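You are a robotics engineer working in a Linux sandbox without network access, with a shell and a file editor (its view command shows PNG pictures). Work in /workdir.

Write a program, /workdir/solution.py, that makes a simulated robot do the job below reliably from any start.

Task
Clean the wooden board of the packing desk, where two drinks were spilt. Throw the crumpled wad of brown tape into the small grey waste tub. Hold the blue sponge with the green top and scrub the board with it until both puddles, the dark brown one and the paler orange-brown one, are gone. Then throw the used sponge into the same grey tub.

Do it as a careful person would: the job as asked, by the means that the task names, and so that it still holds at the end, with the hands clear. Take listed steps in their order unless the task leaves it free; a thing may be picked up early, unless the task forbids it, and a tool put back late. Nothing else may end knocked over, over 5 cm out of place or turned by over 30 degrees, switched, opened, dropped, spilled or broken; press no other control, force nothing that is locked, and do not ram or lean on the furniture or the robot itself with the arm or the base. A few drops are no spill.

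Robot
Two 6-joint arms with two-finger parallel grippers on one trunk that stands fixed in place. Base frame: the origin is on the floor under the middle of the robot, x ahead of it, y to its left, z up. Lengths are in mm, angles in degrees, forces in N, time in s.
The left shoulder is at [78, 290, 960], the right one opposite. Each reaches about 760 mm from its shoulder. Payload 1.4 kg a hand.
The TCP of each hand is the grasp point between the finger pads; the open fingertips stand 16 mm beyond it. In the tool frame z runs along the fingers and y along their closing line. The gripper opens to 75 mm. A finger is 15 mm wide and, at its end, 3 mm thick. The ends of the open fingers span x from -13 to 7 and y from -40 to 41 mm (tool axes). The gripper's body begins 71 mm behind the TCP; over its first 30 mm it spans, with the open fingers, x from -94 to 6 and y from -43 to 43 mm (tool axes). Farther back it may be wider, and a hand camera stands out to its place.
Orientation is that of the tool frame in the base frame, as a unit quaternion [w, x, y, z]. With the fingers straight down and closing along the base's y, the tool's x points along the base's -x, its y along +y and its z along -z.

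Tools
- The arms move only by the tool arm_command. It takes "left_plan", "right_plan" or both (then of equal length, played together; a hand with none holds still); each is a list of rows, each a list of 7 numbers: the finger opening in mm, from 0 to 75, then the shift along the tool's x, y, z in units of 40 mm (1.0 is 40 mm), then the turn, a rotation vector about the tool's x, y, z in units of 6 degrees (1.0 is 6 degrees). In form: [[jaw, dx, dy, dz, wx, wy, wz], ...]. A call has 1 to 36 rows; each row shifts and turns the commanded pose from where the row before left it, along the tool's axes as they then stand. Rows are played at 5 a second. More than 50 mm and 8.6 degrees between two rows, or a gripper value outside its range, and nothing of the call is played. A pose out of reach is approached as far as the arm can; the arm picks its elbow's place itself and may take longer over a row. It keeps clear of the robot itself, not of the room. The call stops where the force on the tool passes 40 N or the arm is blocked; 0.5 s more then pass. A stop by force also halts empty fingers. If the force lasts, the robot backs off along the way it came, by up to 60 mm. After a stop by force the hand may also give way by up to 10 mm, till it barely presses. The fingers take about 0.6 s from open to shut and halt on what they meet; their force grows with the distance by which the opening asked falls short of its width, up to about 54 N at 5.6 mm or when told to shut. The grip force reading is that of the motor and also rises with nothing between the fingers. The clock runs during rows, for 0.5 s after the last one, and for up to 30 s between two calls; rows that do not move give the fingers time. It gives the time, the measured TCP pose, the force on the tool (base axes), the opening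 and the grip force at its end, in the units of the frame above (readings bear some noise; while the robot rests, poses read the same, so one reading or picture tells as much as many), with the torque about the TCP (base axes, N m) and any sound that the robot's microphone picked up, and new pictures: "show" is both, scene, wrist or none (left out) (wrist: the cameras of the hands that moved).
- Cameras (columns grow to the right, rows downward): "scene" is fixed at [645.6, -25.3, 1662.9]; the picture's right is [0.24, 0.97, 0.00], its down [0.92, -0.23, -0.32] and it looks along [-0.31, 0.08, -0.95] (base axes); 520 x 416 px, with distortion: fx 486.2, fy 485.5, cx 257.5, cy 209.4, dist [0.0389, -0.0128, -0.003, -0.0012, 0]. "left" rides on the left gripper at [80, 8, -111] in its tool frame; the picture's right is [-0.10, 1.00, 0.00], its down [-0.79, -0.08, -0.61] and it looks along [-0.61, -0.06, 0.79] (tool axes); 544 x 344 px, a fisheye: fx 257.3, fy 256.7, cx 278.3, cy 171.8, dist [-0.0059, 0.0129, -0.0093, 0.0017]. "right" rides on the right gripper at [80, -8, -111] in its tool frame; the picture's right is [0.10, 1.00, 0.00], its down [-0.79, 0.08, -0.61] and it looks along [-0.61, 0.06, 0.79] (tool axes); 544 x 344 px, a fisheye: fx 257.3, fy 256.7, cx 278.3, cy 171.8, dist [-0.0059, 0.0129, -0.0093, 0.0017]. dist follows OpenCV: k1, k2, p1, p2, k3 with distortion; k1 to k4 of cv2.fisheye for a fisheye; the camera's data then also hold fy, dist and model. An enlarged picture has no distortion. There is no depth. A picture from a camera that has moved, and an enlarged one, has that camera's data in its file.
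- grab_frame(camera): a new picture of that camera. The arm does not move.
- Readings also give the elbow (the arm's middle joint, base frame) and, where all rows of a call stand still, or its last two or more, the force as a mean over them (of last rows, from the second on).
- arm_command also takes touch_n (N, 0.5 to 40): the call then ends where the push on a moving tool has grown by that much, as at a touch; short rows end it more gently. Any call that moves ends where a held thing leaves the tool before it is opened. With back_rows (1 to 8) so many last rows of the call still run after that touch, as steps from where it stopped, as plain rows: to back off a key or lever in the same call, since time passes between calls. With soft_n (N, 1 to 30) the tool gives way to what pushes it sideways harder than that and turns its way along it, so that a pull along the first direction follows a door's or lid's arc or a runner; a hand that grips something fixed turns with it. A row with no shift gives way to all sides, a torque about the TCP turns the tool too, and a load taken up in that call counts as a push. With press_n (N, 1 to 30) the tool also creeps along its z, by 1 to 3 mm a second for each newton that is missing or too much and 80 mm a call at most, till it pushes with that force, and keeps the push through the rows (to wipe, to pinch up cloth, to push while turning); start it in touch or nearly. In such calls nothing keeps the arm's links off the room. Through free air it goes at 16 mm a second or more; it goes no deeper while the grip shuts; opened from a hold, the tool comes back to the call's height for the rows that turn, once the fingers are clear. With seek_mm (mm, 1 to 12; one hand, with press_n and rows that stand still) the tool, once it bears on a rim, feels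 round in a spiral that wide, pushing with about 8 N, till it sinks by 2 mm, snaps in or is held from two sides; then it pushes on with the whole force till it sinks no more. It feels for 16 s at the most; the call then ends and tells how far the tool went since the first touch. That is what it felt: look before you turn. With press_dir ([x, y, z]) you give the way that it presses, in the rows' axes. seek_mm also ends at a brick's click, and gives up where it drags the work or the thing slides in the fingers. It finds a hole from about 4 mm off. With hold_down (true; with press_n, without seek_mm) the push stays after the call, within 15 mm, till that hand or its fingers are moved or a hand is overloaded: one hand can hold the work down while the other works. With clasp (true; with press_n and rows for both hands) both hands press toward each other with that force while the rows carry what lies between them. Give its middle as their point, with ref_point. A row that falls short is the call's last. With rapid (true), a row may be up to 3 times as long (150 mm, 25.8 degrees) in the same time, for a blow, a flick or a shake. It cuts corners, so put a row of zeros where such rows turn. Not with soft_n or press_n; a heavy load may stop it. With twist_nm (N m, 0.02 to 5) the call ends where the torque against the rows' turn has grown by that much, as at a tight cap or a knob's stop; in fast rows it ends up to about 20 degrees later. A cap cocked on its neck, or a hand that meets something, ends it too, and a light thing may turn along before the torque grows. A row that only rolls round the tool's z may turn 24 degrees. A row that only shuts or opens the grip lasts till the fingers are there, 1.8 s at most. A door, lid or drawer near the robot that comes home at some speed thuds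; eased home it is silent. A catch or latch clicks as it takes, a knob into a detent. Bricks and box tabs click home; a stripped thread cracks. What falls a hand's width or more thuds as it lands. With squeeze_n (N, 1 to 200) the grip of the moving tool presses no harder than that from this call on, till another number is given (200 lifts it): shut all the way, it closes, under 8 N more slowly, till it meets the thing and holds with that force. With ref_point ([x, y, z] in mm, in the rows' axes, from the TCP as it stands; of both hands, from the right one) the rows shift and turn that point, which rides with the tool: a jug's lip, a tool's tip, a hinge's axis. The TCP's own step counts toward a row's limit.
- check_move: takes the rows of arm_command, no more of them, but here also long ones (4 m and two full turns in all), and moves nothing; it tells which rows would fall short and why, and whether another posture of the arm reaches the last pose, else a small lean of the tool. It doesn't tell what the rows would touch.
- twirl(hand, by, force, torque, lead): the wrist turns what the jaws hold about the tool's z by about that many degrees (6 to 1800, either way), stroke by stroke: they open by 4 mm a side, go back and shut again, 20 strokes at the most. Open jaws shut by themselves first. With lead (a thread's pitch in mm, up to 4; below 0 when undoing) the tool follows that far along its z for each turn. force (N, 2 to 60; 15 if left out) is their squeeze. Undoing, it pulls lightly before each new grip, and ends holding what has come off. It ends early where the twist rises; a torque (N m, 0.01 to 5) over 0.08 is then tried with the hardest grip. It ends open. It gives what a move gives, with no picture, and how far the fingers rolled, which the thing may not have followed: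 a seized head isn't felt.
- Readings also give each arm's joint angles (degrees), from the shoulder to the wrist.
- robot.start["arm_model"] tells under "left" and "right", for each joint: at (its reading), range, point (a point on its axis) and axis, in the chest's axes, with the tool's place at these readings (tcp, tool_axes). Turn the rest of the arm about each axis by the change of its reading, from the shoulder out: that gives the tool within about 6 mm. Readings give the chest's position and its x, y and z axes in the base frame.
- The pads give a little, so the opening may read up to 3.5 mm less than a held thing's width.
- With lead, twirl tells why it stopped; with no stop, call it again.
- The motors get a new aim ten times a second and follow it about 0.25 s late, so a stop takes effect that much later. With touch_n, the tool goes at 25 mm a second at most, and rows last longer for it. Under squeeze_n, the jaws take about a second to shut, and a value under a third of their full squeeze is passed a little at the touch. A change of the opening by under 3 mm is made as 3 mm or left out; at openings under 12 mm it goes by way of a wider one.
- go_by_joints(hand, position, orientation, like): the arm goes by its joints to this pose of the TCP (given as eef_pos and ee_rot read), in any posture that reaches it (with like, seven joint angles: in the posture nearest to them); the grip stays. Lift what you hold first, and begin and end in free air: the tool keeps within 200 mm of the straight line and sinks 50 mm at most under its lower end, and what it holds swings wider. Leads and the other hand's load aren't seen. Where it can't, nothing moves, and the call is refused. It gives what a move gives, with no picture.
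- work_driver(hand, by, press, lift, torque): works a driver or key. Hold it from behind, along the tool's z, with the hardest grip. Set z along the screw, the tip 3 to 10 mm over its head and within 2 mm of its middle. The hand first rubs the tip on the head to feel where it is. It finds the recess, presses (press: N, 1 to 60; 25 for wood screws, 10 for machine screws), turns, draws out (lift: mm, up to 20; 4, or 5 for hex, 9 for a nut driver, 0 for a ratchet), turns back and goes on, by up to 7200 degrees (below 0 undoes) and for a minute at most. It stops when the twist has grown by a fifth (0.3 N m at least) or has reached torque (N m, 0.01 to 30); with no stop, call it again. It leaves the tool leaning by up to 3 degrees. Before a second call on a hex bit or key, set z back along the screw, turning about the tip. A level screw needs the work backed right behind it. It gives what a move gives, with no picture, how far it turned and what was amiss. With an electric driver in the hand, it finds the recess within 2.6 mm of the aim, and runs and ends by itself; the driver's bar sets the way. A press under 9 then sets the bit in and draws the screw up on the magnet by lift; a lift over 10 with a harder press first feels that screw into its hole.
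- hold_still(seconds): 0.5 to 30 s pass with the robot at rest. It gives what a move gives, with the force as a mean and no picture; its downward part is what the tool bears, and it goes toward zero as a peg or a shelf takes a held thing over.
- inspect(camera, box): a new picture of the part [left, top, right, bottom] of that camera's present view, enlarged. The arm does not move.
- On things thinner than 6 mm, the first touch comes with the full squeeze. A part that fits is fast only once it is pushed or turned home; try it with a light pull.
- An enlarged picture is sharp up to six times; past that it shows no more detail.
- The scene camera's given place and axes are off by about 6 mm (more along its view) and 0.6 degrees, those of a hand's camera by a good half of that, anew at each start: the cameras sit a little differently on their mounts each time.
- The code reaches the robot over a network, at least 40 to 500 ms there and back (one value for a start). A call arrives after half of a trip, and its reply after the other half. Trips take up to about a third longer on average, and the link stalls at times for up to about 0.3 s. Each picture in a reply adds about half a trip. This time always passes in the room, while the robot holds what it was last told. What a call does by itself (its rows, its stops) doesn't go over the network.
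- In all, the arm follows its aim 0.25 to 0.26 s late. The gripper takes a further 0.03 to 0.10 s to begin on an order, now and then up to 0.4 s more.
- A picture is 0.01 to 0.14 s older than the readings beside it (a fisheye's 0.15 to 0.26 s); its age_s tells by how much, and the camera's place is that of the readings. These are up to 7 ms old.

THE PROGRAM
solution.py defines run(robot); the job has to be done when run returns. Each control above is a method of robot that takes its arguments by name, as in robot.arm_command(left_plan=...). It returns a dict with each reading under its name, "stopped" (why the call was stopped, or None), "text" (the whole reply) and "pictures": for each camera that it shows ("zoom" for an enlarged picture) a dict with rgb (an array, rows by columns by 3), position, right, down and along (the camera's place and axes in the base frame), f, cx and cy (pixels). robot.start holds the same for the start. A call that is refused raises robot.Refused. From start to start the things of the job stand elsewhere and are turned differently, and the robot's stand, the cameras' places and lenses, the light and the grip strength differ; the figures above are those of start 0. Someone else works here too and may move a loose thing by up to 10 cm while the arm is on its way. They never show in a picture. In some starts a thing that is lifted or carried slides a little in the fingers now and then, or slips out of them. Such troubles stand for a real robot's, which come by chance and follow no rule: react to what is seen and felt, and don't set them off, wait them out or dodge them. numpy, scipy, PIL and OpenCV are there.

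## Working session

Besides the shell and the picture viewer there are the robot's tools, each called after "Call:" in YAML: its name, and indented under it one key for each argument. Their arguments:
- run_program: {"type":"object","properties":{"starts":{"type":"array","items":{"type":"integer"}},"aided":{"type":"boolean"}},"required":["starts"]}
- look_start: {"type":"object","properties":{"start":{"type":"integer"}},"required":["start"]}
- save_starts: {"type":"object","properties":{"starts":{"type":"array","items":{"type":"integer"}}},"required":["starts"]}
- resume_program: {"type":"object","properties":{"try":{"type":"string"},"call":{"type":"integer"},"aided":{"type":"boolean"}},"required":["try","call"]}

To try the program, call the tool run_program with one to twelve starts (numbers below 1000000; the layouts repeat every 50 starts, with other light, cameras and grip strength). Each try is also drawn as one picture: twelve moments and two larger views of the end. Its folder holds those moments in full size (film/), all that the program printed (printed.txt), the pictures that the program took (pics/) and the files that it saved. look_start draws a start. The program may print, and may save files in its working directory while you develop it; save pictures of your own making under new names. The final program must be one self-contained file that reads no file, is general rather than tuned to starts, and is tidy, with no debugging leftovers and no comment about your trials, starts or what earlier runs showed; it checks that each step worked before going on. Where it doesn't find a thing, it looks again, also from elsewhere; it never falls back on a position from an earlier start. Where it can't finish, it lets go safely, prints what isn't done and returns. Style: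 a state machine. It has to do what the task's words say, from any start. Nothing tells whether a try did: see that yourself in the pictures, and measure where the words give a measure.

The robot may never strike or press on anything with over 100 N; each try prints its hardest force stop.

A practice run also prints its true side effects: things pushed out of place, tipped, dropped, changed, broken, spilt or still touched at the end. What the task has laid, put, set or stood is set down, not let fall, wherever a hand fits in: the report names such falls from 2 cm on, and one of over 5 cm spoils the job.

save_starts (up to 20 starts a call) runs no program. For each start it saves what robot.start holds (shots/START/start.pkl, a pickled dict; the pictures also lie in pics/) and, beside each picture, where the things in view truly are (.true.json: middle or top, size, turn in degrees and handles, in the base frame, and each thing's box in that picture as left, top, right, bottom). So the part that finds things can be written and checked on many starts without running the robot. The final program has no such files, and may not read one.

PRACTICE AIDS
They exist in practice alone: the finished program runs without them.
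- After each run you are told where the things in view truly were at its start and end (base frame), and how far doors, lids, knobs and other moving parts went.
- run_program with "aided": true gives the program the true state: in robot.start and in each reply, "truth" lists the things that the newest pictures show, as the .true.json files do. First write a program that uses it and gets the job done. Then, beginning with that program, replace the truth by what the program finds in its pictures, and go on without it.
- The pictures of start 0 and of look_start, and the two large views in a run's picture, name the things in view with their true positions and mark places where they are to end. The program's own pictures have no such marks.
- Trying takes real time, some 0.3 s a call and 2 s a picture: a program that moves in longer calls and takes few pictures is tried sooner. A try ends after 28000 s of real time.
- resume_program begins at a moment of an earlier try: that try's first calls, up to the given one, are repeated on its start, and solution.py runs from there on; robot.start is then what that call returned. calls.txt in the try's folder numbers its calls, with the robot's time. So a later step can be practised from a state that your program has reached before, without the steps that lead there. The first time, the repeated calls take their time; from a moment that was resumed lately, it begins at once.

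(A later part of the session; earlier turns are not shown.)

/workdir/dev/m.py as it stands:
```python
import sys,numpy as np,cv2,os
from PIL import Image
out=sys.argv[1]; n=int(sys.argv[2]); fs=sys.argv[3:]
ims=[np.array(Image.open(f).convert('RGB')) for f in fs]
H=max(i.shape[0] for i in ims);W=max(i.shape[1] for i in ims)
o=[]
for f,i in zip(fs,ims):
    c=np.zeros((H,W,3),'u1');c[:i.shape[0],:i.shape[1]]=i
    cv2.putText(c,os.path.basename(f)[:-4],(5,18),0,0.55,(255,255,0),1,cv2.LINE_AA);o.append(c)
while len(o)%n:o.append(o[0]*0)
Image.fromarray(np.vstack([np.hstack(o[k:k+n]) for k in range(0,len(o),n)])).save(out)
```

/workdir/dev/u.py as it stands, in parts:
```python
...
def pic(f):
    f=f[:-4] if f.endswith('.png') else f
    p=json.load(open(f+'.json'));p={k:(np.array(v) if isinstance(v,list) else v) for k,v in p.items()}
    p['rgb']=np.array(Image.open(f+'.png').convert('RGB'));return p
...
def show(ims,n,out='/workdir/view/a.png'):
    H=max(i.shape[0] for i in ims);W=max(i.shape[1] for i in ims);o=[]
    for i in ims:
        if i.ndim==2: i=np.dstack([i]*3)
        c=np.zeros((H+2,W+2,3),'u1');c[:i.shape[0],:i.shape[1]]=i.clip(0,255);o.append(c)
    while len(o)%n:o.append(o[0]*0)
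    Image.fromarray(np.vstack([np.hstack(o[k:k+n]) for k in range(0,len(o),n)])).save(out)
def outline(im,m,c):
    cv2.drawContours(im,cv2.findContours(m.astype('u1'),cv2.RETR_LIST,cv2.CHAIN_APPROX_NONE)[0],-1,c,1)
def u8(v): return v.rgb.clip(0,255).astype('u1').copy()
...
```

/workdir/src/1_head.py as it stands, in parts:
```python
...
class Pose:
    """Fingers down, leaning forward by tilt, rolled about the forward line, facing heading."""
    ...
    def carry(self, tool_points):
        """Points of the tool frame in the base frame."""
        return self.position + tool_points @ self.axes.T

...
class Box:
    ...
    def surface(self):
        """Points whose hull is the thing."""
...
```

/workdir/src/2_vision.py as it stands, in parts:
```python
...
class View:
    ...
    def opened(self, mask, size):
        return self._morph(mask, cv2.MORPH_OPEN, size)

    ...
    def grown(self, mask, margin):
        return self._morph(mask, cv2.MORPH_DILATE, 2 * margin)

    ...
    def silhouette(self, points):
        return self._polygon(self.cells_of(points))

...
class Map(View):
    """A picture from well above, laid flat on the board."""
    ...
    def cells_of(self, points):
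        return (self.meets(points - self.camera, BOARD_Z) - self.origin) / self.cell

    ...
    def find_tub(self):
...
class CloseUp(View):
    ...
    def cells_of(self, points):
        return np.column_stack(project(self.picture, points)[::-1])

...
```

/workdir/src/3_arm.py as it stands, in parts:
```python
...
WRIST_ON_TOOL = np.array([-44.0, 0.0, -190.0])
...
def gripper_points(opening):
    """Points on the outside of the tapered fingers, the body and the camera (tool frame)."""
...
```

```bash
cd /workdir; cut -c1-220 runs/037_start72/log.txt | head -24; echo ----; cut -c1-220 runs/037_start74/log.txt | head -12; echo ---; cut -c1-220 runs/037_start80/log.txt | head -10;  tail -8 runs/037_start80/log.txt | cut -c1-260; ls runs/037_start72/pics | head -30
```

```text
#0 t0 p0 STATE survey 
#3 t7 p1 survey Box([584.6  34.8] yaw -45 foot 750.0) Box([449.8 192.6] yaw 27 foot 750.0) Box([488.4   7.9] yaw -15 foot 750.0) <[390.3  51.5] [ 613.5 -134.5]> |r [ 270.  -438.1 1000.6] [-30.1  11.8  -0.6] w75.0 F[-2.9 
#3 t7 p1 STATE take_wad 
#3 t7 p1 wad plan Pose([488.4   7.9 770.1] [14.7 35.   0. ]) 63.44 |r [ 270.  -438.1 1000.6] [-30.1  11.8  -0.6] w75.0 F[-2.9  3.8 -3.4]
#6 t15 p3 wad seen Box([501.2  37.2] yaw 0 foot 750.0) |r [448.8  -3.4 868.8] [14.3 35.1  0.4] w63.0 F[-3.5 -4.4  0.3] T:wad[490.  10. 760.]
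   td [479.9   0.7 776.8] 12.56 7.26 [1.6 1.8 6.7]
#10 t21 p3 felt 9.68 |r [479.9   0.7 776.8] [14.5 35.7  0.1] w0.0 F[1.6 1.8 6.7] T:wad[490.  10. 760.]
#15 t28 p4 SETBACK the tub is not where it was |r [502.7  37.7 846.6] [14.9 35.6  0.3] w63.9 F[-3.7 -3.2  2.7] T:wad[490.  10. 760.]
#15 t28 p4 STATE recover 
#18 t38 p4 let go |r [500.   36.1 878.9] [14.7 34.1 -0.4] w0.0 F[3.5 2.8 0. ] T:wad[490.  10. 760.]
#18 t38 p4 STATE survey 
#20 t41 p5 survey Box([584.6  34.7] yaw -45 foot 750.0) Box([449.8 192.6] yaw 26 foot 750.0) Box([488.4   7.9] yaw -15 foot 750.0) <[390.3  52.2] [ 613.5 -134.5]> |r [ 266.6 -441.3 1000.1] [-30.4  12.   -0.4] w0.0 F[-4.4
#20 t41 p5 STATE take_wad 
#20 t41 p5 wad plan Pose([488.4   7.9 770.1] [14.7 35.   0. ]) 63.51 |r [ 266.6 -441.3 1000.1] [-30.4  12.   -0.4] w0.0 F[-4.4  3.  -3.6]
#23 t50 p7 wad seen Box([480.4   6.4] yaw -9 foot 750.0) |l [449.9  -1.8 868.1] [14.5 34.7 -0.4] w63.9 F[-3.8  5.   1. ] T:wad[490.  10. 760.]
   td [459.1 -34.2 770. ] 6.66 7.06 [-0.1 -1.2  2. ]
   td [458.8 -34.1 764.4] 9.46 7.06 [0.  0.3 3.7]
   td [459.3 -33.2 763.8] 14.46 7.06 [-1.7 -0.3  5. ]
#29 t58 p7 felt -3.32 |l [459.3 -33.2 763.8] [14.9 35.1 -0.4] w0.0 F[-1.7 -0.3  5. ] T:wad[490.  10. 760.]
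#34 t66 p9 wad seen Box([488.1  10.2] yaw -8 foot 746.7) |l [482.4   3.3 843. ] [14.9 35.7 -0.7] w63.3 F[ 0.  -0.8  2.6] T:wad[490.  10. 760.]
#37 t69 p11 wad seen Box([488.2  11.3] yaw -5 foot 746.7) |l [487.8   9.3 798.9] [15.  35.6 -0.5] w63.3 F[-1.6  0.3  2.2] T:wad[490.  10. 760.]
   cd 1.27 [ 2.6 -0.6  3.6]
#39 t73 p11 down Pose([488.2  11.3 766.8] [14.7 35.   0. ]) |l [490.   11.3 764.3] [15.  35.6 -0.5] w63.3 F[-0.1  1.   1.8] T:wad[490.  10. 760.]
#41 t76 p11 pressed |l [490.4  11.  763.3] [14.8 35.6 -0.4] w42.3 F[-3.5  1.1  5.8] T:wad[490.  10. 760.]
----
#0 t0 p0 STATE survey 
#3 t7 p1 survey Box([680.2  26. ] yaw 50 foot 750.0) Box([595.6 131.4] yaw 89 foot 750.0) Box([563.5 -53.8] yaw -51 foot 750.0) <[465.8  64.5] [ 690.7 -123.2]> |r [ 267.1 -439.4 1000.4] [-30.1  11.4  -0.4] w75.1 F[-2.9  
#3 t7 p1 STATE take_wad 
#3 t7 p1 wad plan Pose([563.5 -53.8 775.1] [-43.9  25.   10. ]) 56.59 |r [ 267.1 -439.4 1000.4] [-30.1  11.4  -0.4] w75.1 F[-2.9  2.7 -2. ]
#5 t14 p2 SETBACK the tub is not where it was |r [545.7 -36.3 869.5] [-43.8  24.9  10.5] w57.0 F[-12.6  -9.2  -1.2] T:wad[559. -62. 760.]
#5 t14 p2 STATE recover 
#8 t23 p2 let go |r [544.2 -37.7 909.2] [-44.1  25.1   9.5] w0.5 F[-3.2 -2.1 -1.8] T:wad[559. -62. 760.]
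#8 t23 p2 STATE survey 
#10 t27 p3 survey Box([680.3  26.1] yaw 50 foot 750.0) Box([595.5 131.2] yaw 89 foot 750.0) Box([563.6 -54. ] yaw -51 foot 750.0) <[465.8  64.5] [ 690.7 -123.2]> |r [ 269.3 -440.4  997.6] [-30.1  11.5  -0.5] w0.5 F[-1.1 
#10 t27 p3 STATE take_wad 
#10 t27 p3 wad plan Pose([563.6 -54.  769.3] [-49.1  45.    0. ]) 56.05 |r [ 269.3 -440.4  997.6] [-30.1  11.5  -0.5] w0.5 F[-1.1  1.5 -4.3]
#13 t36 p5 wad seen Box([561.8 -62.2] yaw -51 foot 750.0) |l [521.4  -9.8 867.8] [-48.7  44.8  -0.1] w55.9 F[-4.7  2.7  0.5]
---
#0 t0 p0 STATE survey 
#3 t7 p1 survey Box([605.8 -35.1] yaw -42 foot 750.0) Box([393.3 145.4] yaw -43 foot 750.0) Box([ 479.3 -100. ] yaw -48 foot 750.0) <[406.7 -23.8] [ 629.1 -207.6]> |r [ 265.9 -439.5  999.1] [-30.   11.6  -0.1] w74.9 F[-0
#3 t7 p1 STATE take_wad 
#3 t7 p1 wad plan Pose([ 479.3 -100.   770.5] [-44.5  25.    0. ]) 56.12 |r [ 265.9 -439.5  999.1] [-30.   11.6  -0.1] w74.9 F[-0.6  2.3 -1.8]
#5 t13 p2 SETBACK the tub is not where it was |r [459.9 -81.5 869.4] [-44.2  24.5   0.6] w55.9 F[-7.7 -5.9 -0.9] T:wad[467. -98. 760.]
#5 t13 p2 STATE recover 
#8 t22 p2 let go |r [459.7 -82.8 910.3] [-44.6  24.8  -0.5] w0.0 F[-2.4 -2.6 -2.1] T:wad[467. -98. 760.]
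#8 t22 p2 STATE survey 
#10 t24 p3 survey Box([605.9 -35.1] yaw -42 foot 750.0) Box([393.4 145.8] yaw -43 foot 750.0) Box([ 479.3 -100. ] yaw -48 foot 750.0) <[406.7 -23.9] [ 629.2 -207.5]> |r [ 269.9 -441.  1001.1] [-30.2  12.3  -0.4] w0.0 F[-
#10 t24 p3 STATE take_wad 
#147 t280 p43 load located [-0.9  0.9] [-31.4   7.7   7.5] |r [570.3 -28.6 862.2] [-37.8  46.1  12.2] w30.0 F[-4.6 -4.7  0.6] T:wad[598. -45. 764.] T:sponge[586. -44. 842.] T:tub[593. -32. 780.]
#147 t280 p43 release Pose([569.  -25.5 865.1] [-38.1  46.4  12. ]) |r [570.3 -28.6 862.2] [-37.8  46.1  12.2] w30.0 F[-4.6 -4.7  0.6] T:wad[598. -45. 764.] T:sponge[586. -44. 842.] T:tub[593. -32. 780.]
#150 t289 p43 let go |r [570.1 -29.6 898.6] [-38.2  46.2  11.6] w0.0 F[2.4 1.8 0.2] T:wad[598. -45. 764.] T:sponge[600. -35. 783.] T:tub[593. -32. 780.]
#150 t289 p43 STATE survey 
#153 t292 p45 in tub True True |r [ 269.4 -441.7 1000.3] [-30.1  12.1  -0.2] w0.0 F[ 0.4  1.3 -0.5]
#153 t292 p45 survey Box([605.9 -35. ] yaw -42 foot 750.0) Box([622.9 -45.5] yaw -54 foot 750.0) None <[406.9 -22.9] [ 629.3 -207.7]> |r [ 269.4 -441.7 1000.3] [-30.1  12.1  -0.2] w0.0 F[ 0.4  1.3 -0.5]
#154 t292 p46 end 0 |r [ 269.4 -441.7 1000.3] [-30.1  12.1  -0.2] w0.0 F[ 0.4  1.3 -0.5] T:wad[598. -45. 764.] T:sponge[600. -35. 783.] T:tub[593. -32. 780.]
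#155 t292 p47 end 0 |r [ 269.4 -441.7 1000.3] [-30.1  12.1  -0.2] w0.0 F[ 0.4  1.3 -0.5] T:wad[598. -45. 764.] T:sponge[600. -35. 783.] T:tub[593. -32. 780.]
000_left.json
000_left.png
000_right.json
000_right.png
000_scene.json
000_scene.png
004_scene.json
004_scene.png
007_scene.json
007_scene.png
008_right.json
008_right.png
019_scene.json
019_scene.png
025_scene.json
025_scene.png
028_scene.json
028_scene.png
029_left.json
029_left.png
041_scene.json
041_scene.png
042_left.json
042_left.png
044_scene.json
044_scene.png
045_left.json
045_left.png
051_left.json
051_left.png
```

```bash
cd /workdir; cat > dev/t24.py <<'E'
from u import *
import re
def armoutline(pos,ang,elbow,w,off):
    pose=Pose(np.array(pos),*ang)
    joints=[pose.carry(WRIST_ON_TOOL),np.array(elbow)]
    cube=np.array(list(product((-50,50),repeat=3)))
    return np.vstack([pose.carry(gripper_points(w)),*(cube+j for j in joints)])-off
ims=[]
for run,a,b in (('037_start72','004','019'),('037_start74','004','007'),('037_start80','004','007')):
    A=Map(pic(f'/workdir/runs/{run}/pics/{a}_scene'));B=Map(dict(pic(f'/workdir/runs/{run}/pics/{b}_scene'),wood_colour=A.wood_colour))
    tub=A.find_tub();place=B.silhouette(tub.surface())
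    left=place&B.wood&~A.wood; taken=A.wood&B.grey&~B.wood&B.grown(place,40)&~place
    im=u8(B);outline(im,place,(0,255,0));outline(im,B.opened(left,6),(255,0,0));outline(im,B.opened(taken,6),(0,0,255))
    c=np.argwhere(place).mean(0).astype(int)
    s=np.s_[max(0,c[0]-130):c[0]+100,max(0,c[1]-130):c[1]+110]
    ims+=[cv2.resize(u8(A)[s],None,fx=2,fy=2),cv2.resize(im[s],None,fx=2,fy=2)]
show(ims[::2]+ims[1::2],3)
E
cd dev; python3 t24.py; ls ../runs/037_start74/pics | head -14;  ls ../runs/037_start80/pics | head -14
```

```text
000_left.json
000_left.png
000_right.json
000_right.png
000_scene.json
000_scene.png
004_scene.json
004_scene.png
007_scene.json
007_scene.png
013_scene.json
013_scene.png
016_scene.json
016_scene.png
000_left.json
000_left.png
000_right.json
000_right.png
000_scene.json
000_scene.png
004_scene.json
004_scene.png
007_scene.json
007_scene.png
013_scene.json
013_scene.png
016_scene.json
016_scene.png
```

View /workdir/view/a.png

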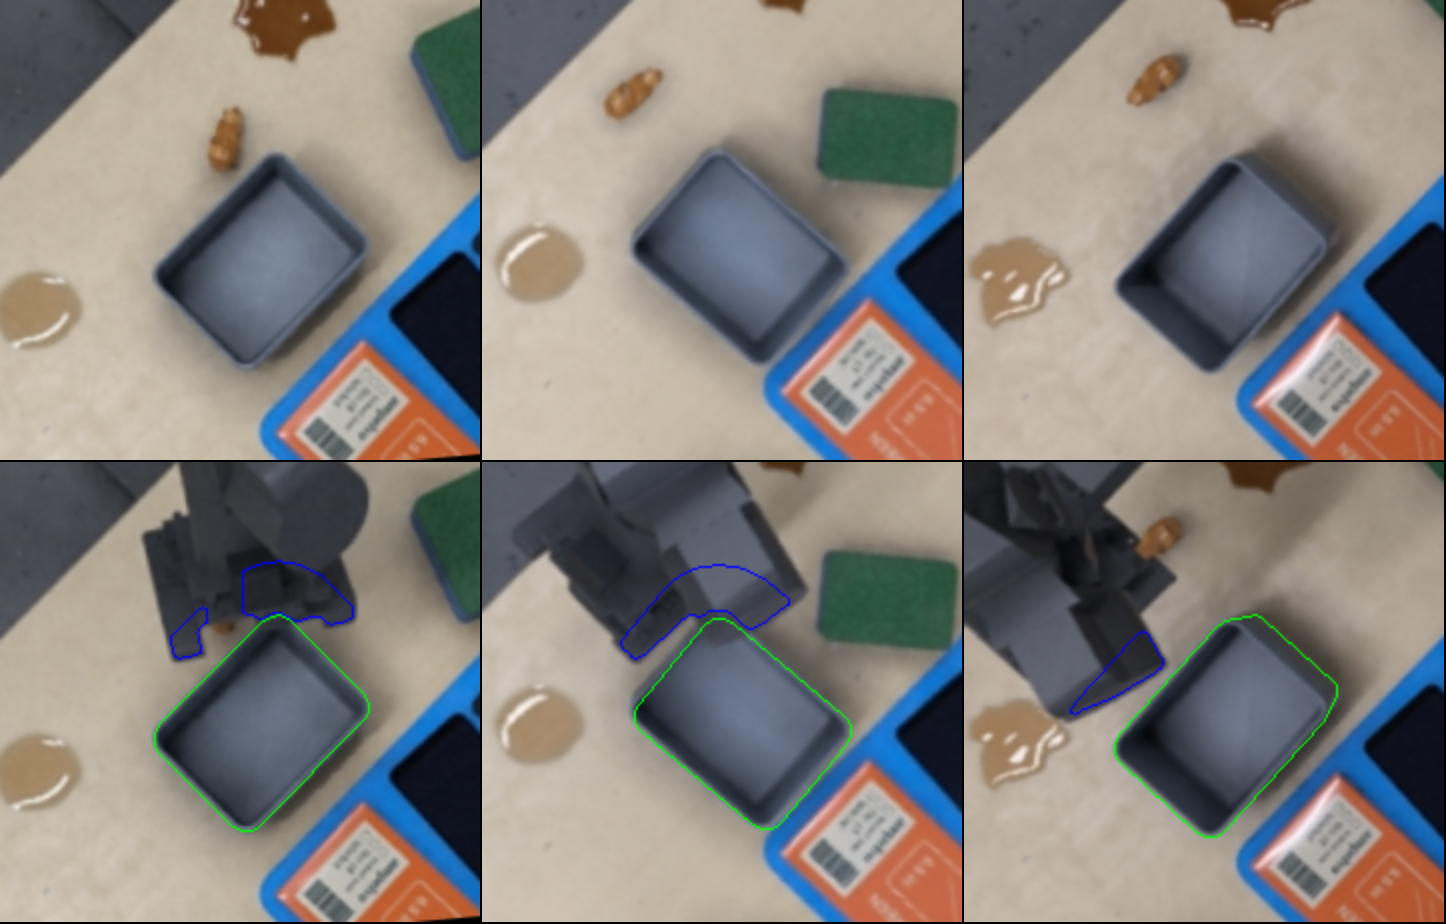

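```bash
cd /workdir; cat > dev/t24.py <<'E'
from u import *
import re
ims=[]
for run,a,b,pos,ang,w,off in (('037_start72','004','019',[502.7,37.7,846.6],[14.9,35.6,0.3],63,[12.8,29.3,9.7]),('037_start74','004','007',[545.7,-36.3,869.5],[-43.8,24.9,10.5],57,[0,0,0]),('037_start80','004','007',[459.9,-81.5,869.4],[-44.2,24.5,0.6],56,[0,0,0])):
    A=Map(pic(f'/workdir/runs/{run}/pics/{a}_scene'));B=Map(dict(pic(f'/workdir/runs/{run}/pics/{b}_scene'),wood_colour=A.wood_colour))
    tub=A.find_tub();place=B.silhouette(tub.surface())
    pose=Pose(np.array(pos),*ang)
    cube=np.array(list(product((-50,50),repeat=3)))
    pts=np.vstack([pose.carry(gripper_points(w)),cube+pose.carry(WRIST_ON_TOOL)])-off
    im=u8(B);outline(im,place,(0,255,0));outline(im,B.silhouette(pts),(255,0,0));outline(im,B.grown(B.silhouette(pts),25),(255,255,0))
    for r in B.cells_of(pose.carry(gripper_points(w))-off): cv2.circle(im,(int(r[1]),int(r[0])),0,(0,255,255),-1)
    c=np.argwhere(place).mean(0).astype(int)
    s=np.s_[max(0,c[0]-260):c[0]+60,max(0,c[1]-180):c[1]+80]
    ims+=[cv2.resize(im[s],None,fx=2,fy=2)]
ims+=[pic('/workdir/runs/037_start72/pics/008_right')['rgb']]
show(ims,3)
E
cd dev; python3 t24.py
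```

```text
(no output)
```

View /workdir/view/a.png

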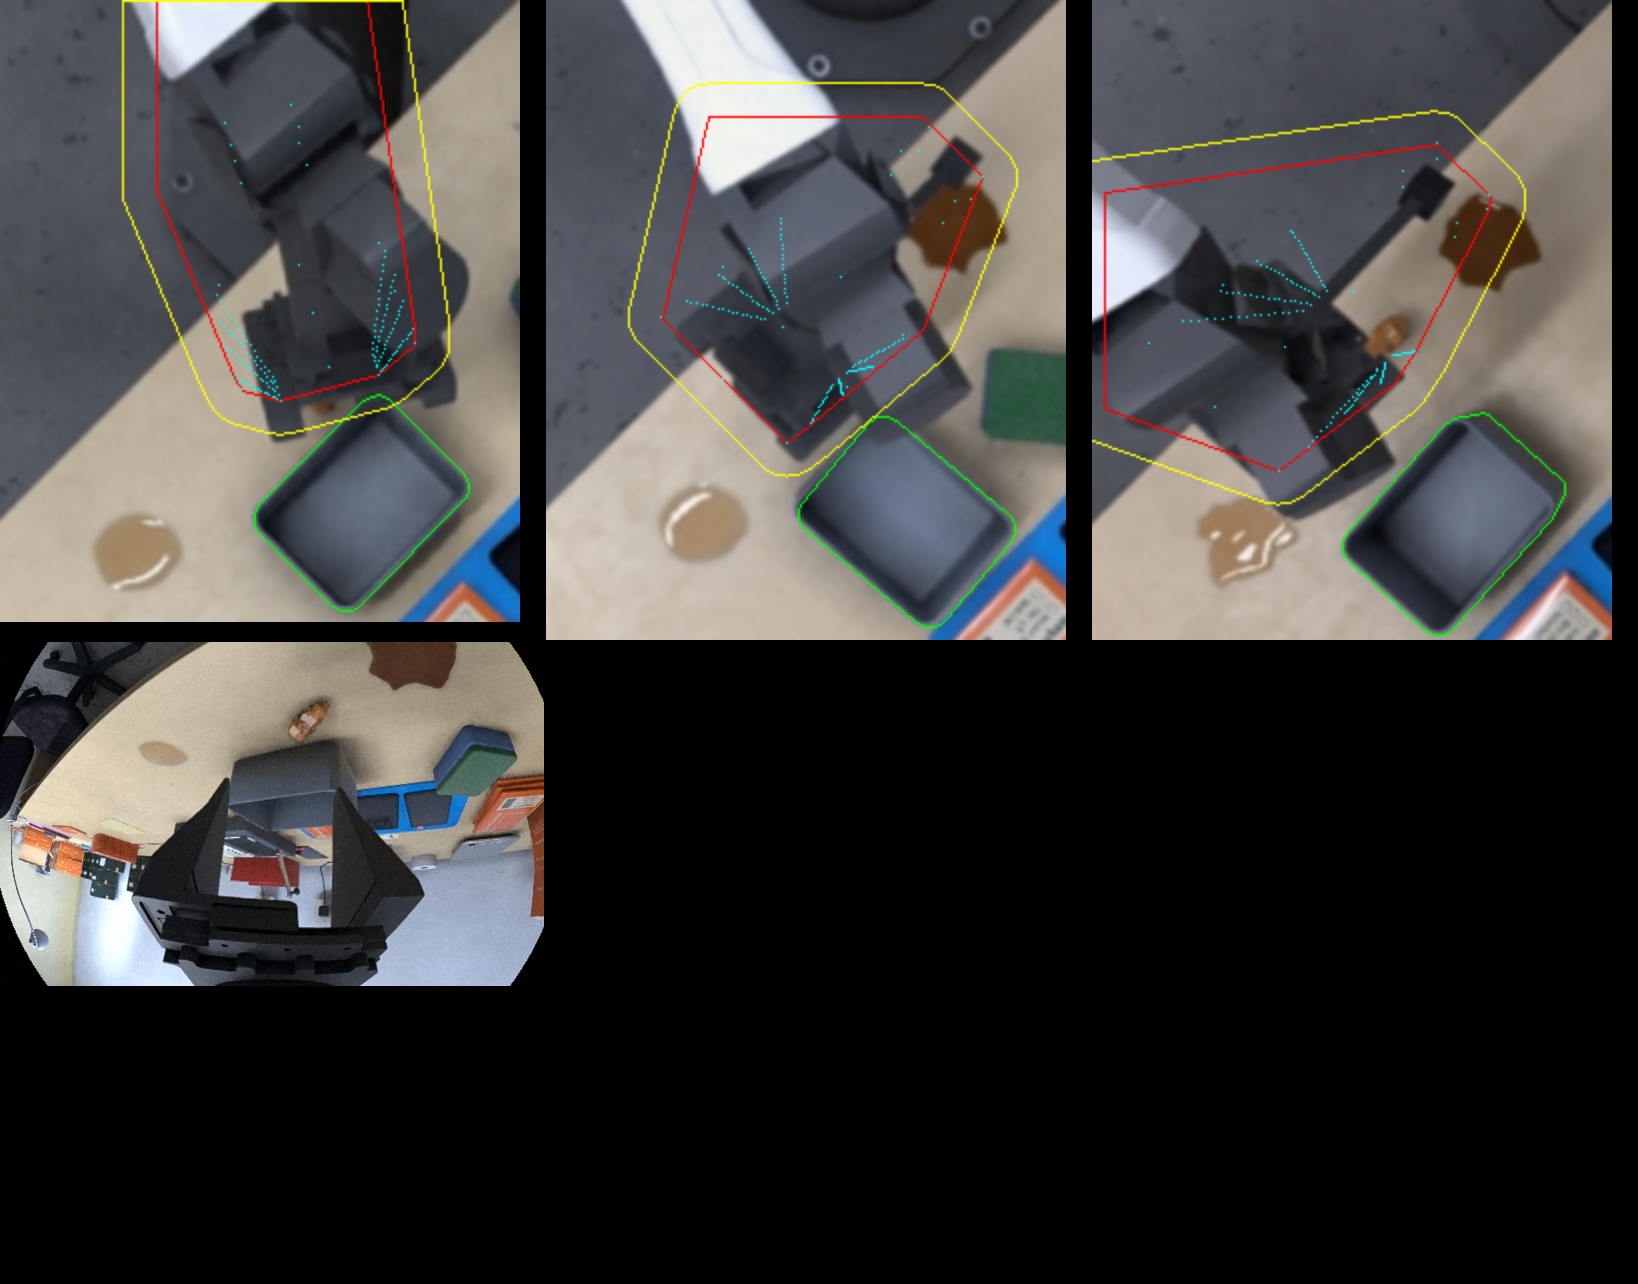

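```bash
cd /workdir; sed -n 12,50p runs/037_start74/log.txt | cut -c1-250; sed -n 50,58p runs/037_start74/calls.txt | cut -c1-300
```

```text
#13 t36 p5 wad seen Box([561.8 -62.2] yaw -51 foot 750.0) |l [521.4  -9.8 867.8] [-48.7  44.8  -0.1] w55.9 F[-4.7  2.7  0.5]
   td [571.3 -20.1 769. ] 8.27 8.97 [ 5.6 -3.6  0.5]
   td [571.1 -20.5 766.7] 14.67 8.97 [-4.4  2.5  5.1]
#18 t44 p5 felt 0.44 |l [571.1 -20.5 766.7] [-48.9  45.5   0.3] w0.0 F[-4.4  2.5  5.1] T:wad[559. -62. 760.]
#24 t52 p7 wad seen Box([559.3 -65.8] yaw -52 foot 750.4) |l [561.5 -62.4 833.3] [-49.2  45.7  -0. ] w56.2 F[-1.5  0.8  1.3] T:wad[559. -62. 760.]
#27 t56 p9 wad seen Box([558.  -65.8] yaw -52 foot 750.4) |l [561.1 -65.  803.6] [-49.2  45.7   0.1] w56.2 F[ 0.9 -0.7  0.7] T:wad[559. -62. 760.]
   cd -0.42 [ 2.  -1.7  3.3]
#29 t60 p9 down Pose([558.  -65.8 769.7] [-49.1  45.    0. ]) |l [558.5 -66.4 767.8] [-49.2  45.7   0.1] w56.2 F[-3.2  2.9  2.4] T:wad[559. -62. 760.]
#31 t63 p9 pressed |l [560.3 -66.7 767.6] [-49.2  46.1   0.3] w35.1 F[-1.7  1.4  5.3] T:wad[559. -62. 760.]
#33 t66 p10 gripped |l [562.5 -69.7 767.7] [-49.3  47.    0.3] w25.1 F[-5.6  4.   5.5] T:wad[561. -62. 760.]
#33 t66 p10 STATE bin_wad 
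#33 t66 p10 drop Pose([676.8   8.9 851.3] [-34.9  55.   24. ]) |l [562.5 -69.7 767.7] [-49.3  47.    0.3] w25.1 F[-5.6  4.   5.5] T:wad[561. -62. 760.]
#37 t73 p11 release Pose([676.8   8.9 851.3] [-34.9  55.   24. ]) |l [678.1   7.4 856.2] [-34.8  55.6  23.6] w25.1 F[-7.1  2.8  2.4] T:wad[677.  12. 847.] T:tub[673.  13. 780.]
#40 t84 p11 let go |l [676.9  11.1 887.8] [-35.4  54.   23.8] w0.0 F[ 4.6 -3.4 -1.1] T:wad[662.  54. 764.] T:tub[673.  13. 780.]
#40 t84 p11 STATE survey 
#43 t90 p13 in tub True False |l [ 298.2  388.6 1029.6] [19.8 17.9  0.1] w0.0 F[ 1.8 -1.2  1.3]
#43 t90 p13 survey Box([676.5  21.1] yaw 48 foot 750.0) Box([595.5 131.5] yaw 89 foot 750.0) None <[466.   65.4] [ 690.7 -123.3]> |l [ 298.2  388.6 1029.6] [19.8 17.9  0.1] w0.0 F[ 1.8 -1.2  1.3]
#43 t90 p13 STATE take_sponge 
#43 t90 p13 STATE pass_sponge 
#43 t90 p13 stage Pose([595.6 137.5 786.9] [-90.8  25.   12. ]) Pose([436.3 179.3 786.9] [51.9 25.  12. ]) |l [ 298.2  388.6 1029.6] [19.8 17.9  0.1] w0.0 F[ 1.8 -1.2  1.3]
#46 t99 p15 sponge seen <Box([592.3 129.6] yaw 85 foot 779.9) m0.26 l4.0> |l [589.8 146.2 869.9] [-90.9  24.8  12.2] w74.8 F[-8.4  1.1 -0.7] T:sponge[591. 122. 766.]
#49 t103 p17 sponge seen <Box([591.8 124.6] yaw 85 foot 778.0) m0.29 l3.3> |l [592.8 132.7 834.1] [-94.1  24.9  14.1] w74.8 F[-0.2  0.4  1.9] T:sponge[591. 122. 766.]
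   cd 0.44 [-0.5 -0.2  0. ]
   td [591.1 125.9 790.4] 15.40 14.00 [-3.8  1.8  4.3]
   td [589.  125.4 783.5] 15.10 14.00 [-4.5  2.1  4.5]
  !! 54 stopped in row 1 (left hand): the force on the tool passed its limit at 40 N (the readings are from after the stop); the commanded pose is now the measured one
#54 t111 p17 SETBACK the left arm stopped: stopped in row 1 (left hand): the force on the tool passed its limit at 40 N (the readings are from after the stop); the commanded pose is now the measured one |l [590.2 126.  776.3] [-94.7  25.3  13.7] w74.
#54 t111 p17 STATE recover 
#57 t121 p17 let go |l [589.5 126.4 814.6] [-94.6  25.2  13.3] w0.0 F[ 4.7 -1.2  0. ] T:sponge[591. 120. 766.]
#57 t121 p17 STATE survey 
#61 t128 p19 in tub True False |l [ 298.7  389.8 1027.2] [20.  18.   0.6] w0.0 F[-2.5 -2.  -3.3]
#61 t128 p19 survey Box([676.6  21.2] yaw 48 foot 750.0) Box([594.6 129.4] yaw 90 foot 750.0) None <[466.   65.5] [ 690.7 -123.3]> |l [ 298.7  389.8 1027.2] [20.  18.   0.6] w0.0 F[-2.5 -2.  -3.3]
#61 t128 p19 STATE take_sponge 
#61 t128 p19 STATE pass_sponge 
#61 t128 p19 stage Pose([594.6 135.4 781.7] [-90.1  48.    6. ]) Pose([436.3 179.3 781.7] [51.9 48.   6. ]) |l [ 298.7  389.8 1027.2] [20.  18.   0.6] w0.0 F[-2.5 -2.  -3.3]
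#64 t138 p21 sponge seen <Box([591.8 128.6] yaw 87 foot 774.8) m0.34 l3.2> |l [589.1 177.6 868.6] [-90.2  47.3   6.6] w74.8 F[-7.5 -1.3 -0.6] T:sponge[591. 120. 766.]
#67 t143 p23 sponge seen <Box([591.5 123.8] yaw 86 foot 774.0) m0.29 l2.4> |l [591.2 130.6 822.9] [-93.1  48.1   8.2] w74.8 F[-2.8  0.3  1.2] T:sponge[591. 120. 766.]
   cd -1.26 [1.3 0.7 0.2]
   td [591.4 129.  772.4] 5.63 6.63 [-2.3  0.   1.1]
50 105.5 s arm_command
51 107.2 s arm_command
52 108.3 s arm_command
53 109.4 s arm_command
54 110.7 s arm_command
55 112.0 s arm_command
56 114.7 s arm_command
57 120.6 s arm_command
58 122.3 s arm_command
```

```bash
cd /workdir; tail -9 runs/037_start76/log.txt | cut -c1-250; echo; grep -n -e residue -e ' end ' runs/037_start77/log.txt | cut -c1-120; echo; grep -v -e ' td ' -e ' cd ' runs/037_start81/log.txt | sed -n 10,36p | cut -c1-250; ls runs/037_start81/pics | grep png | tr '\n' ' '; ls runs/037_start76/pics | grep png | tail -20| tr '\n' ' '
```

```text
#109 t220 p32 release Pose([552.7  26.1 869.5] [-41.7  46.2  24. ]) |r [550.9  24.9 869.4] [-41.3  45.8  23.8] w28.2 F[-4.3 -2.2 -0.2] T:sponge[563.  19. 847.] T:tub[571.  24. 780.]
#112 t230 p32 let go |r [552.9  23.1 904.3] [-41.6  46.   23.4] w0.0 F[ 1.4  1.4 -1.7] T:sponge[566.  19. 770.] T:tub[572.  24. 780.]
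#112 t230 p32 STATE survey 
#114 t234 p33 survey None None None <[389.9  57.6] [ 612.6 -131.7]> |r [ 268.9 -438.6  993.8] [-30.3  12.1  -0.2] w0.0 F[-2.9  3.6 -4.9]
#114 t234 p33 STATE search 
#133 t260 p46 in tub True True |l [ 298.4  388.3 1028.7] [20.2 17.9  0.2] w75.0 F[-3.3 -1.9 -3.7]
#133 t260 p46 search Box([541.9  30.8] yaw -43 foot 750.0) Box([557.6  20.3] yaw -46 foot 750.0) None <[389.9  57.6] [ 612.6 -131.7]> |l [ 298.4  388.3 1028.7] [20.2 17.9  0.2] w75.0 F[-3.3 -1.9 -3.7]
#134 t260 p47 end 0 |l [ 298.4  388.3 1028.7] [20.2 17.9  0.2] w75.0 F[-3.3 -1.9 -3.7] T:wad[623.  27. 765.] T:sponge[566.  19. 770.] T:tub[572.  24. 780.]
#135 t260 p48 end 0 |l [ 298.4  388.3 1028.7] [20.2 17.9  0.2] w75.0 F[-3.3 -1.9 -3.7] T:wad[623.  27. 765.] T:sponge[566.  19. 770.] T:tub[572.  24. 780.]

80:#131 t275 p34 residue [393.8  58.6] 0  |r [ 610.4 -127.4  865.7] [17.6 46.  -0.1] w29.0 F[-4.8 -3.  -0.1] T:sponge[ 6
81:#133 t280 p35 residue [ 613.8 -125.2] 17 [608.2 -80.4] |r [461.9 140.4 867.7] [47.5 46.7  0.2] w29.0 F[-5.8 -8.4  1. 
94:#157 t347 p41 residue [393.8  58.6] 21 [461.7  99.6] |r [ 614.4 -127.3  868.3] [17.7 46.4 -0.1] w29.0 F[3.3 1.3 2.3] 
95:#159 t352 p42 residue [ 613.8 -125.2] 0  |r [462.8 142.  870. ] [47.6 46.7  0.1] w29.0 F[-3.9 -3.3  0.1] T:sponge[472
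108:#183 t419 p48 residue [393.8  58.6] 16 [461.7 100.3] |r [ 613.3 -123.9  869.9] [17.2 46.6  0. ] w29.0 F[-0.7 -0.9  1
109:#185 t423 p49 residue [ 613.8 -125.2] 0  |r [464.7 141.3 869. ] [47.2 46.8  0. ] w29.0 F[-7.2 -8.3  0.3] T:sponge[47
121:#205 t487 p53 residue [393.8  58.6] 21 [461.8 101.5] |r [ 612.2 -123.3  867.5] [17.2 46.3 -0.1] w27.7 F[-5.2 -1.2  1
122:#207 t491 p54 residue [ 613.8 -125.2] 0  |r [464.6 142.6 869.5] [47.4 46.5  0.2] w27.7 F[-4.2 -5.3  0.3] T:sponge[47
134:#227 t557 p58 residue [393.8  58.6] 22 [464.3 102.8] |r [ 612.5 -123.9  868.1] [17.2 46.3 -0.2] w27.7 F[-10.6  -2.2 
135:#229 t561 p59 residue [ 613.8 -125.2] 0  |r [462.6 142.8 868.6] [47.4 46.4  0.2] w27.7 F[-6.2 -6.3 -1.1] T:sponge[47
147:#249 t626 p63 residue [393.8  58.6] 23 [462.6 101.1] |r [ 613.3 -123.6  867.9] [17.4 46.5 -0.2] w26.4 F[-9.4 -2.4  0
148:#251 t631 p64 residue [ 613.8 -125.2] 0  |r [463.1 142.5 869.4] [47.5 46.7  0.2] w26.4 F[ 1.5  0.9 -0.3] T:sponge[47
159:#268 t656 p73 end 0 |r [ 268.7 -437.8  999.3] [-30.4  11.9  -0.5] w0.0 F[-3.2  2.4 -4.8] T:wad[559.  32. 765.] T:spo
160:#269 t656 p74 end 0 |r [ 268.7 -437.8  999.3] [-30.4  11.9  -0.5] w0.0 F[-3.2  2.4 -4.8] T:wad[559.  32. 765.] T:spo

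#25 t40 p7 pressed |r [638.2 -59.5 775.8] [ 70.4  45.8 -11. ] w36.0 F[1.9 0.8 4.3] T:wad[635. -68. 760.]
#27 t42 p8 gripped |r [637.8 -59.2 775.3] [ 70.5  45.9 -10.7] w24.5 F[-7.5 -1.3  3. ] T:wad[636. -69. 760.]
#27 t42 p8 STATE bin_wad 
#27 t42 p8 drop Pose([664.3  38.7 851.4] [29.4 61.9  0. ]) |r [637.8 -59.2 775.3] [ 70.5  45.9 -10.7] w24.5 F[-7.5 -1.3  3. ] T:wad[636. -69. 760.]
#31 t49 p9 release Pose([664.3  38.7 851.4] [29.4 61.9  0. ]) |r [667.   40.  859.1] [29.5 62.5 -0.3] w24.5 F[-8.1 -6.   2.2] T:wad[672.  29. 837.] T:tub[658.  35. 780.]
#34 t59 p9 let go |r [664.6  38.2 890. ] [29.5 60.9 -0.1] w0.0 F[ 5.8  2.6 -0.2] T:wad[631.  49. 761.] T:tub[658.  35. 780.]
#34 t59 p9 STATE survey 
#37 t63 p11 in tub False False |r [ 268.2 -439.8 1000.7] [-30.2  12.2  -0.3] w0.0 F[-2.3  2.2 -1.9]
#37 t63 p11 survey Box([683.7  26.1] yaw 45 foot 750.0) Box([585.4 126.4] yaw -47 foot 750.0) None <[469.4  44.2] [ 694.8 -141.9]> |r [ 268.2 -439.8 1000.7] [-30.2  12.2  -0.3] w0.0 F[-2.3  2.2 -1.9]
#37 t63 p11 STATE search 
#41 t63 p15 in tub False False |r [ 268.2 -439.8 1000.7] [-30.2  12.2  -0.3] w0.0 F[-2.3  2.2 -1.9]
#41 t63 p15 search Box([683.7  26.1] yaw 45 foot 750.0) Box([585.4 126.4] yaw -47 foot 750.0) Box([470.9  74.8] yaw 9 foot 750.0) <[469.  44.] [ 694.8 -141.9]> |r [ 268.2 -439.8 1000.7] [-30.2  12.2  -0.3] w0.0 F[-2.3  2.2 -1.9]
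#41 t63 p15 STATE take_wad 
#41 t63 p15 wad plan Pose([470.9  74.8 770.1] [ 7.4 35.   0. ]) 56.02 |r [ 268.2 -439.8 1000.7] [-30.2  12.2  -0.3] w0.0 F[-2.3  2.2 -1.9]
#44 t72 p17 wad seen None |r [430.7  82.3 878.4] [ 7.1 35.2  0.9] w56.5 F[-4.5 -5.8  0.2]
#44 t72 p17 SETBACK the wad is not where it was |r [430.7  82.3 878.4] [ 7.1 35.2  0.9] w56.5 F[-4.5 -5.8  0.2]
#44 t72 p17 STATE recover 
#47 t80 p17 let go |r [431.5  80.1 917.6] [ 7.2 34.6 -0.3] w0.0 F[-1.5 -2.8 -0.3]
#47 t80 p17 STATE survey 
#50 t83 p19 in tub False False |r [ 269.2 -439.1  999. ] [-30.   12.3  -0.4] w0.0 F[-2.9  4.  -4. ]
#50 t83 p19 survey Box([683.7  26.1] yaw 45 foot 750.0) Box([585.1 133. ] yaw -47 foot 750.0) None <[469.  44.] [ 694.8 -141.9]> |r [ 269.2 -439.1  999. ] [-30.   12.3  -0.4] w0.0 F[-2.9  4.  -4. ]
#50 t83 p19 STATE search 
#54 t83 p23 in tub False False |r [ 269.2 -439.1  999. ] [-30.   12.3  -0.4] w0.0 F[-2.9  4.  -4. ]
#54 t83 p23 search Box([683.7  26.1] yaw 45 foot 750.0) Box([585.1 133. ] yaw -47 foot 750.0) Box([471.   74.8] yaw 9 foot 750.0) <[469.  44.] [ 694.8 -141.9]> |r [ 269.2 -439.1  999. ] [-30.   12.3  -0.4] w0.0 F[-2.9  4.  -4. ]
#54 t83 p23 STATE take_wad 
#54 t83 p23 wad plan Pose([471.   74.8 770.5] [ 6.3 25.   0. ]) 56.06 |r [ 269.2 -439.1  999. ] [-30.   12.3  -0.4] w0.0 F[-2.9  4.  -4. ]
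#57 t91 p25 wad seen None |l [443.1  75.2 867.6] [ 6.1 24.8 -0.2] w56.0 F[-3.3  3.3 -0.3]
000_left.png 000_right.png 000_scene.png 004_scene.png 007_scene.png 008_right.png 019_scene.png 020_right.png 022_scene.png 023_right.png 031_right.png 038_scene.png 044_scene.png 045_zoom.png 046_zoom.png 047_zoom.png 048_zoom.png 049_zoom.png 052_scene.png 053_right.png 059_scene.png 060_zoom.png 061_zoom.png 062_zoom.png 063_zoom.png 064_zoom.png 067_scene.png 068_left.png 074_scene.png 075_zoom.png 076_zoom.png 077_zoom.png 078_zoom.png 079_zoom.png 082_scene.png 083_right.png 089_scene.png 090_zoom.png 091_zoom.png 092_zoom.png 093_zoom.png 094_zoom.png 097_scene.png 098_left.png 104_scene.png 105_zoom.png 106_zoom.png 107_zoom.png 108_zoom.png 109_zoom.png 111_scene.png 112_right.png 118_scene.png 119_zoom.png 120_zoom.png 121_zoom.png 122_zoom.png 123_zoom.png 125_scene.png 126_right.png 132_scene.png 133_zoom.png 135_scene.png 136_left.png 138_scene.png 139_left.png 151_left.png 168_scene.png 169_zoom.png 170_zoom.png 171_zoom.png 173_scene.png 174_right.png 176_scene.png 177_right.png 187_right.png 192_scene.png 193_zoom.png 196_scene.png 197_zoom.png 203_right.png 218_scene.png 219_zoom.png 224_right.png 238_zoom.png 240_zoom.png 244_scene.png 245_zoom.png 247_scene.png 248_zoom.png 250_scene.png 251_zoom.png 256_scene.png 257_zoom.png 258_zoom.png 259_zoom.png 123_zoom.png 126_zoom.png 130_scene.png 131_zoom.png 137_scene.png 138_zoom.png 139_zoom.png 140_zoom.png 141_zoom.png 142_zoom.png 143_zoom.png 144_zoom.png 145_zoom.png 146_zoom.png 148_right.png 152_right.png 155_left.png 157_zoom.png 158_zoom.png 159_zoom.png 
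```

```bash
cd /workdir/dev; python3 m.py ../view/a.png 3 ../runs/037_start81/pics/{044_scene,045_zoom,047_zoom}.png ../runs/037_start76/pics/{137_scene,157_zoom,155_left}.png; ls ../runs/037_start77/pics | grep zoom.png | tr '\n' ' '; grep -v -e ' td ' -e ' cd ' ../runs/037_start81/log.txt | grep -e 'in tub' -e STATE | cut -c1-50 | tr '\n' ';'
```

```text
044_zoom.png 084_zoom.png 085_zoom.png 086_zoom.png 112_zoom.png 116_zoom.png 138_zoom.png 158_zoom.png 160_zoom.png 165_zoom.png 168_zoom.png 188_zoom.png 190_zoom.png 193_zoom.png 197_zoom.png 216_zoom.png 218_zoom.png 221_zoom.png 240_zoom.png 242_zoom.png 245_zoom.png 264_zoom.png 266_zoom.png 269_zoom.png 287_zoom.png 290_zoom.png 294_zoom.png 297_zoom.png 300_zoom.png 306_zoom.png 307_zoom.png 308_zoom.png #0 t0 p0 STATE survey ;#3 t7 p1 STATE take_wad ;#27 t42 p8 STATE bin_wad ;#34 t59 p9 STATE survey ;#37 t63 p11 in tub False False |r [ 268.2 -439.8 1;#37 t63 p11 STATE search ;#41 t63 p15 in tub False False |r [ 268.2 -439.8 1;#41 t63 p15 STATE take_wad ;#44 t72 p17 STATE recover ;#47 t80 p17 STATE survey ;#50 t83 p19 in tub False False |r [ 269.2 -439.1  ;#50 t83 p19 STATE search ;#54 t83 p23 in tub False False |r [ 269.2 -439.1  ;#54 t83 p23 STATE take_wad ;#57 t91 p25 STATE recover ;#60 t99 p25 STATE survey ;#63 t103 p27 in tub False False |l [ 298.5  390.3 ;#63 t103 p27 STATE search ;#67 t103 p31 in tub False False |l [ 298.5  390.3 ;#67 t103 p31 STATE take_wad ;#70 t111 p33 STATE recover ;#73 t119 p33 STATE survey ;#76 t122 p35 in tub False False |r [ 269.9 -440.6 ;#76 t122 p35 STATE search ;#80 t122 p39 in tub False False |r [ 269.9 -440.6 ;#80 t122 p39 STATE take_wad ;#83 t130 p41 STATE recover ;#86 t138 p41 STATE survey ;#89 t141 p43 in tub False False |l [ 297.9  389.6 ;#89 t141 p43 STATE search ;#93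 t141 p47 in tub False False |l [ 297.9  389.6 ;#93 t141 p47 STATE take_wad ;#96 t150 p49 STATE recover ;#99 t158 p49 STATE survey ;#102 t162 p51 in tub False False |r [ 269.9 -440.1;#102 t162 p51 STATE search ;#106 t162 p55 in tub False False |r [ 269.9 -440.1;#106 t162 p55 STATE take_wad ;#109 t170 p57 STATE recover ;#112 t178 p57 STATE survey ;#115 t181 p59 in tub True False |r [ 267.9 -438.9 ;#115 t181 p59 STATE take_sponge ;#115 t181 p59 STATE pass_sponge ;#144 t228 p64 STATE survey ;#148 t234 p66 in tub True False |l [ 298.7  390.6 ;#148 t234 p66 STATE take_sponge ;#167 t260 p73 STATE scrub ;#190 t315 p78 STATE scrub ;#208 t367 p81 STATE check_board ;#213 t376 p83 STATE bin_sponge ;#226 t395 p89 STATE survey ;#229 t399 p91 in tub True True |r [ 269.4 -439.4 1;
```

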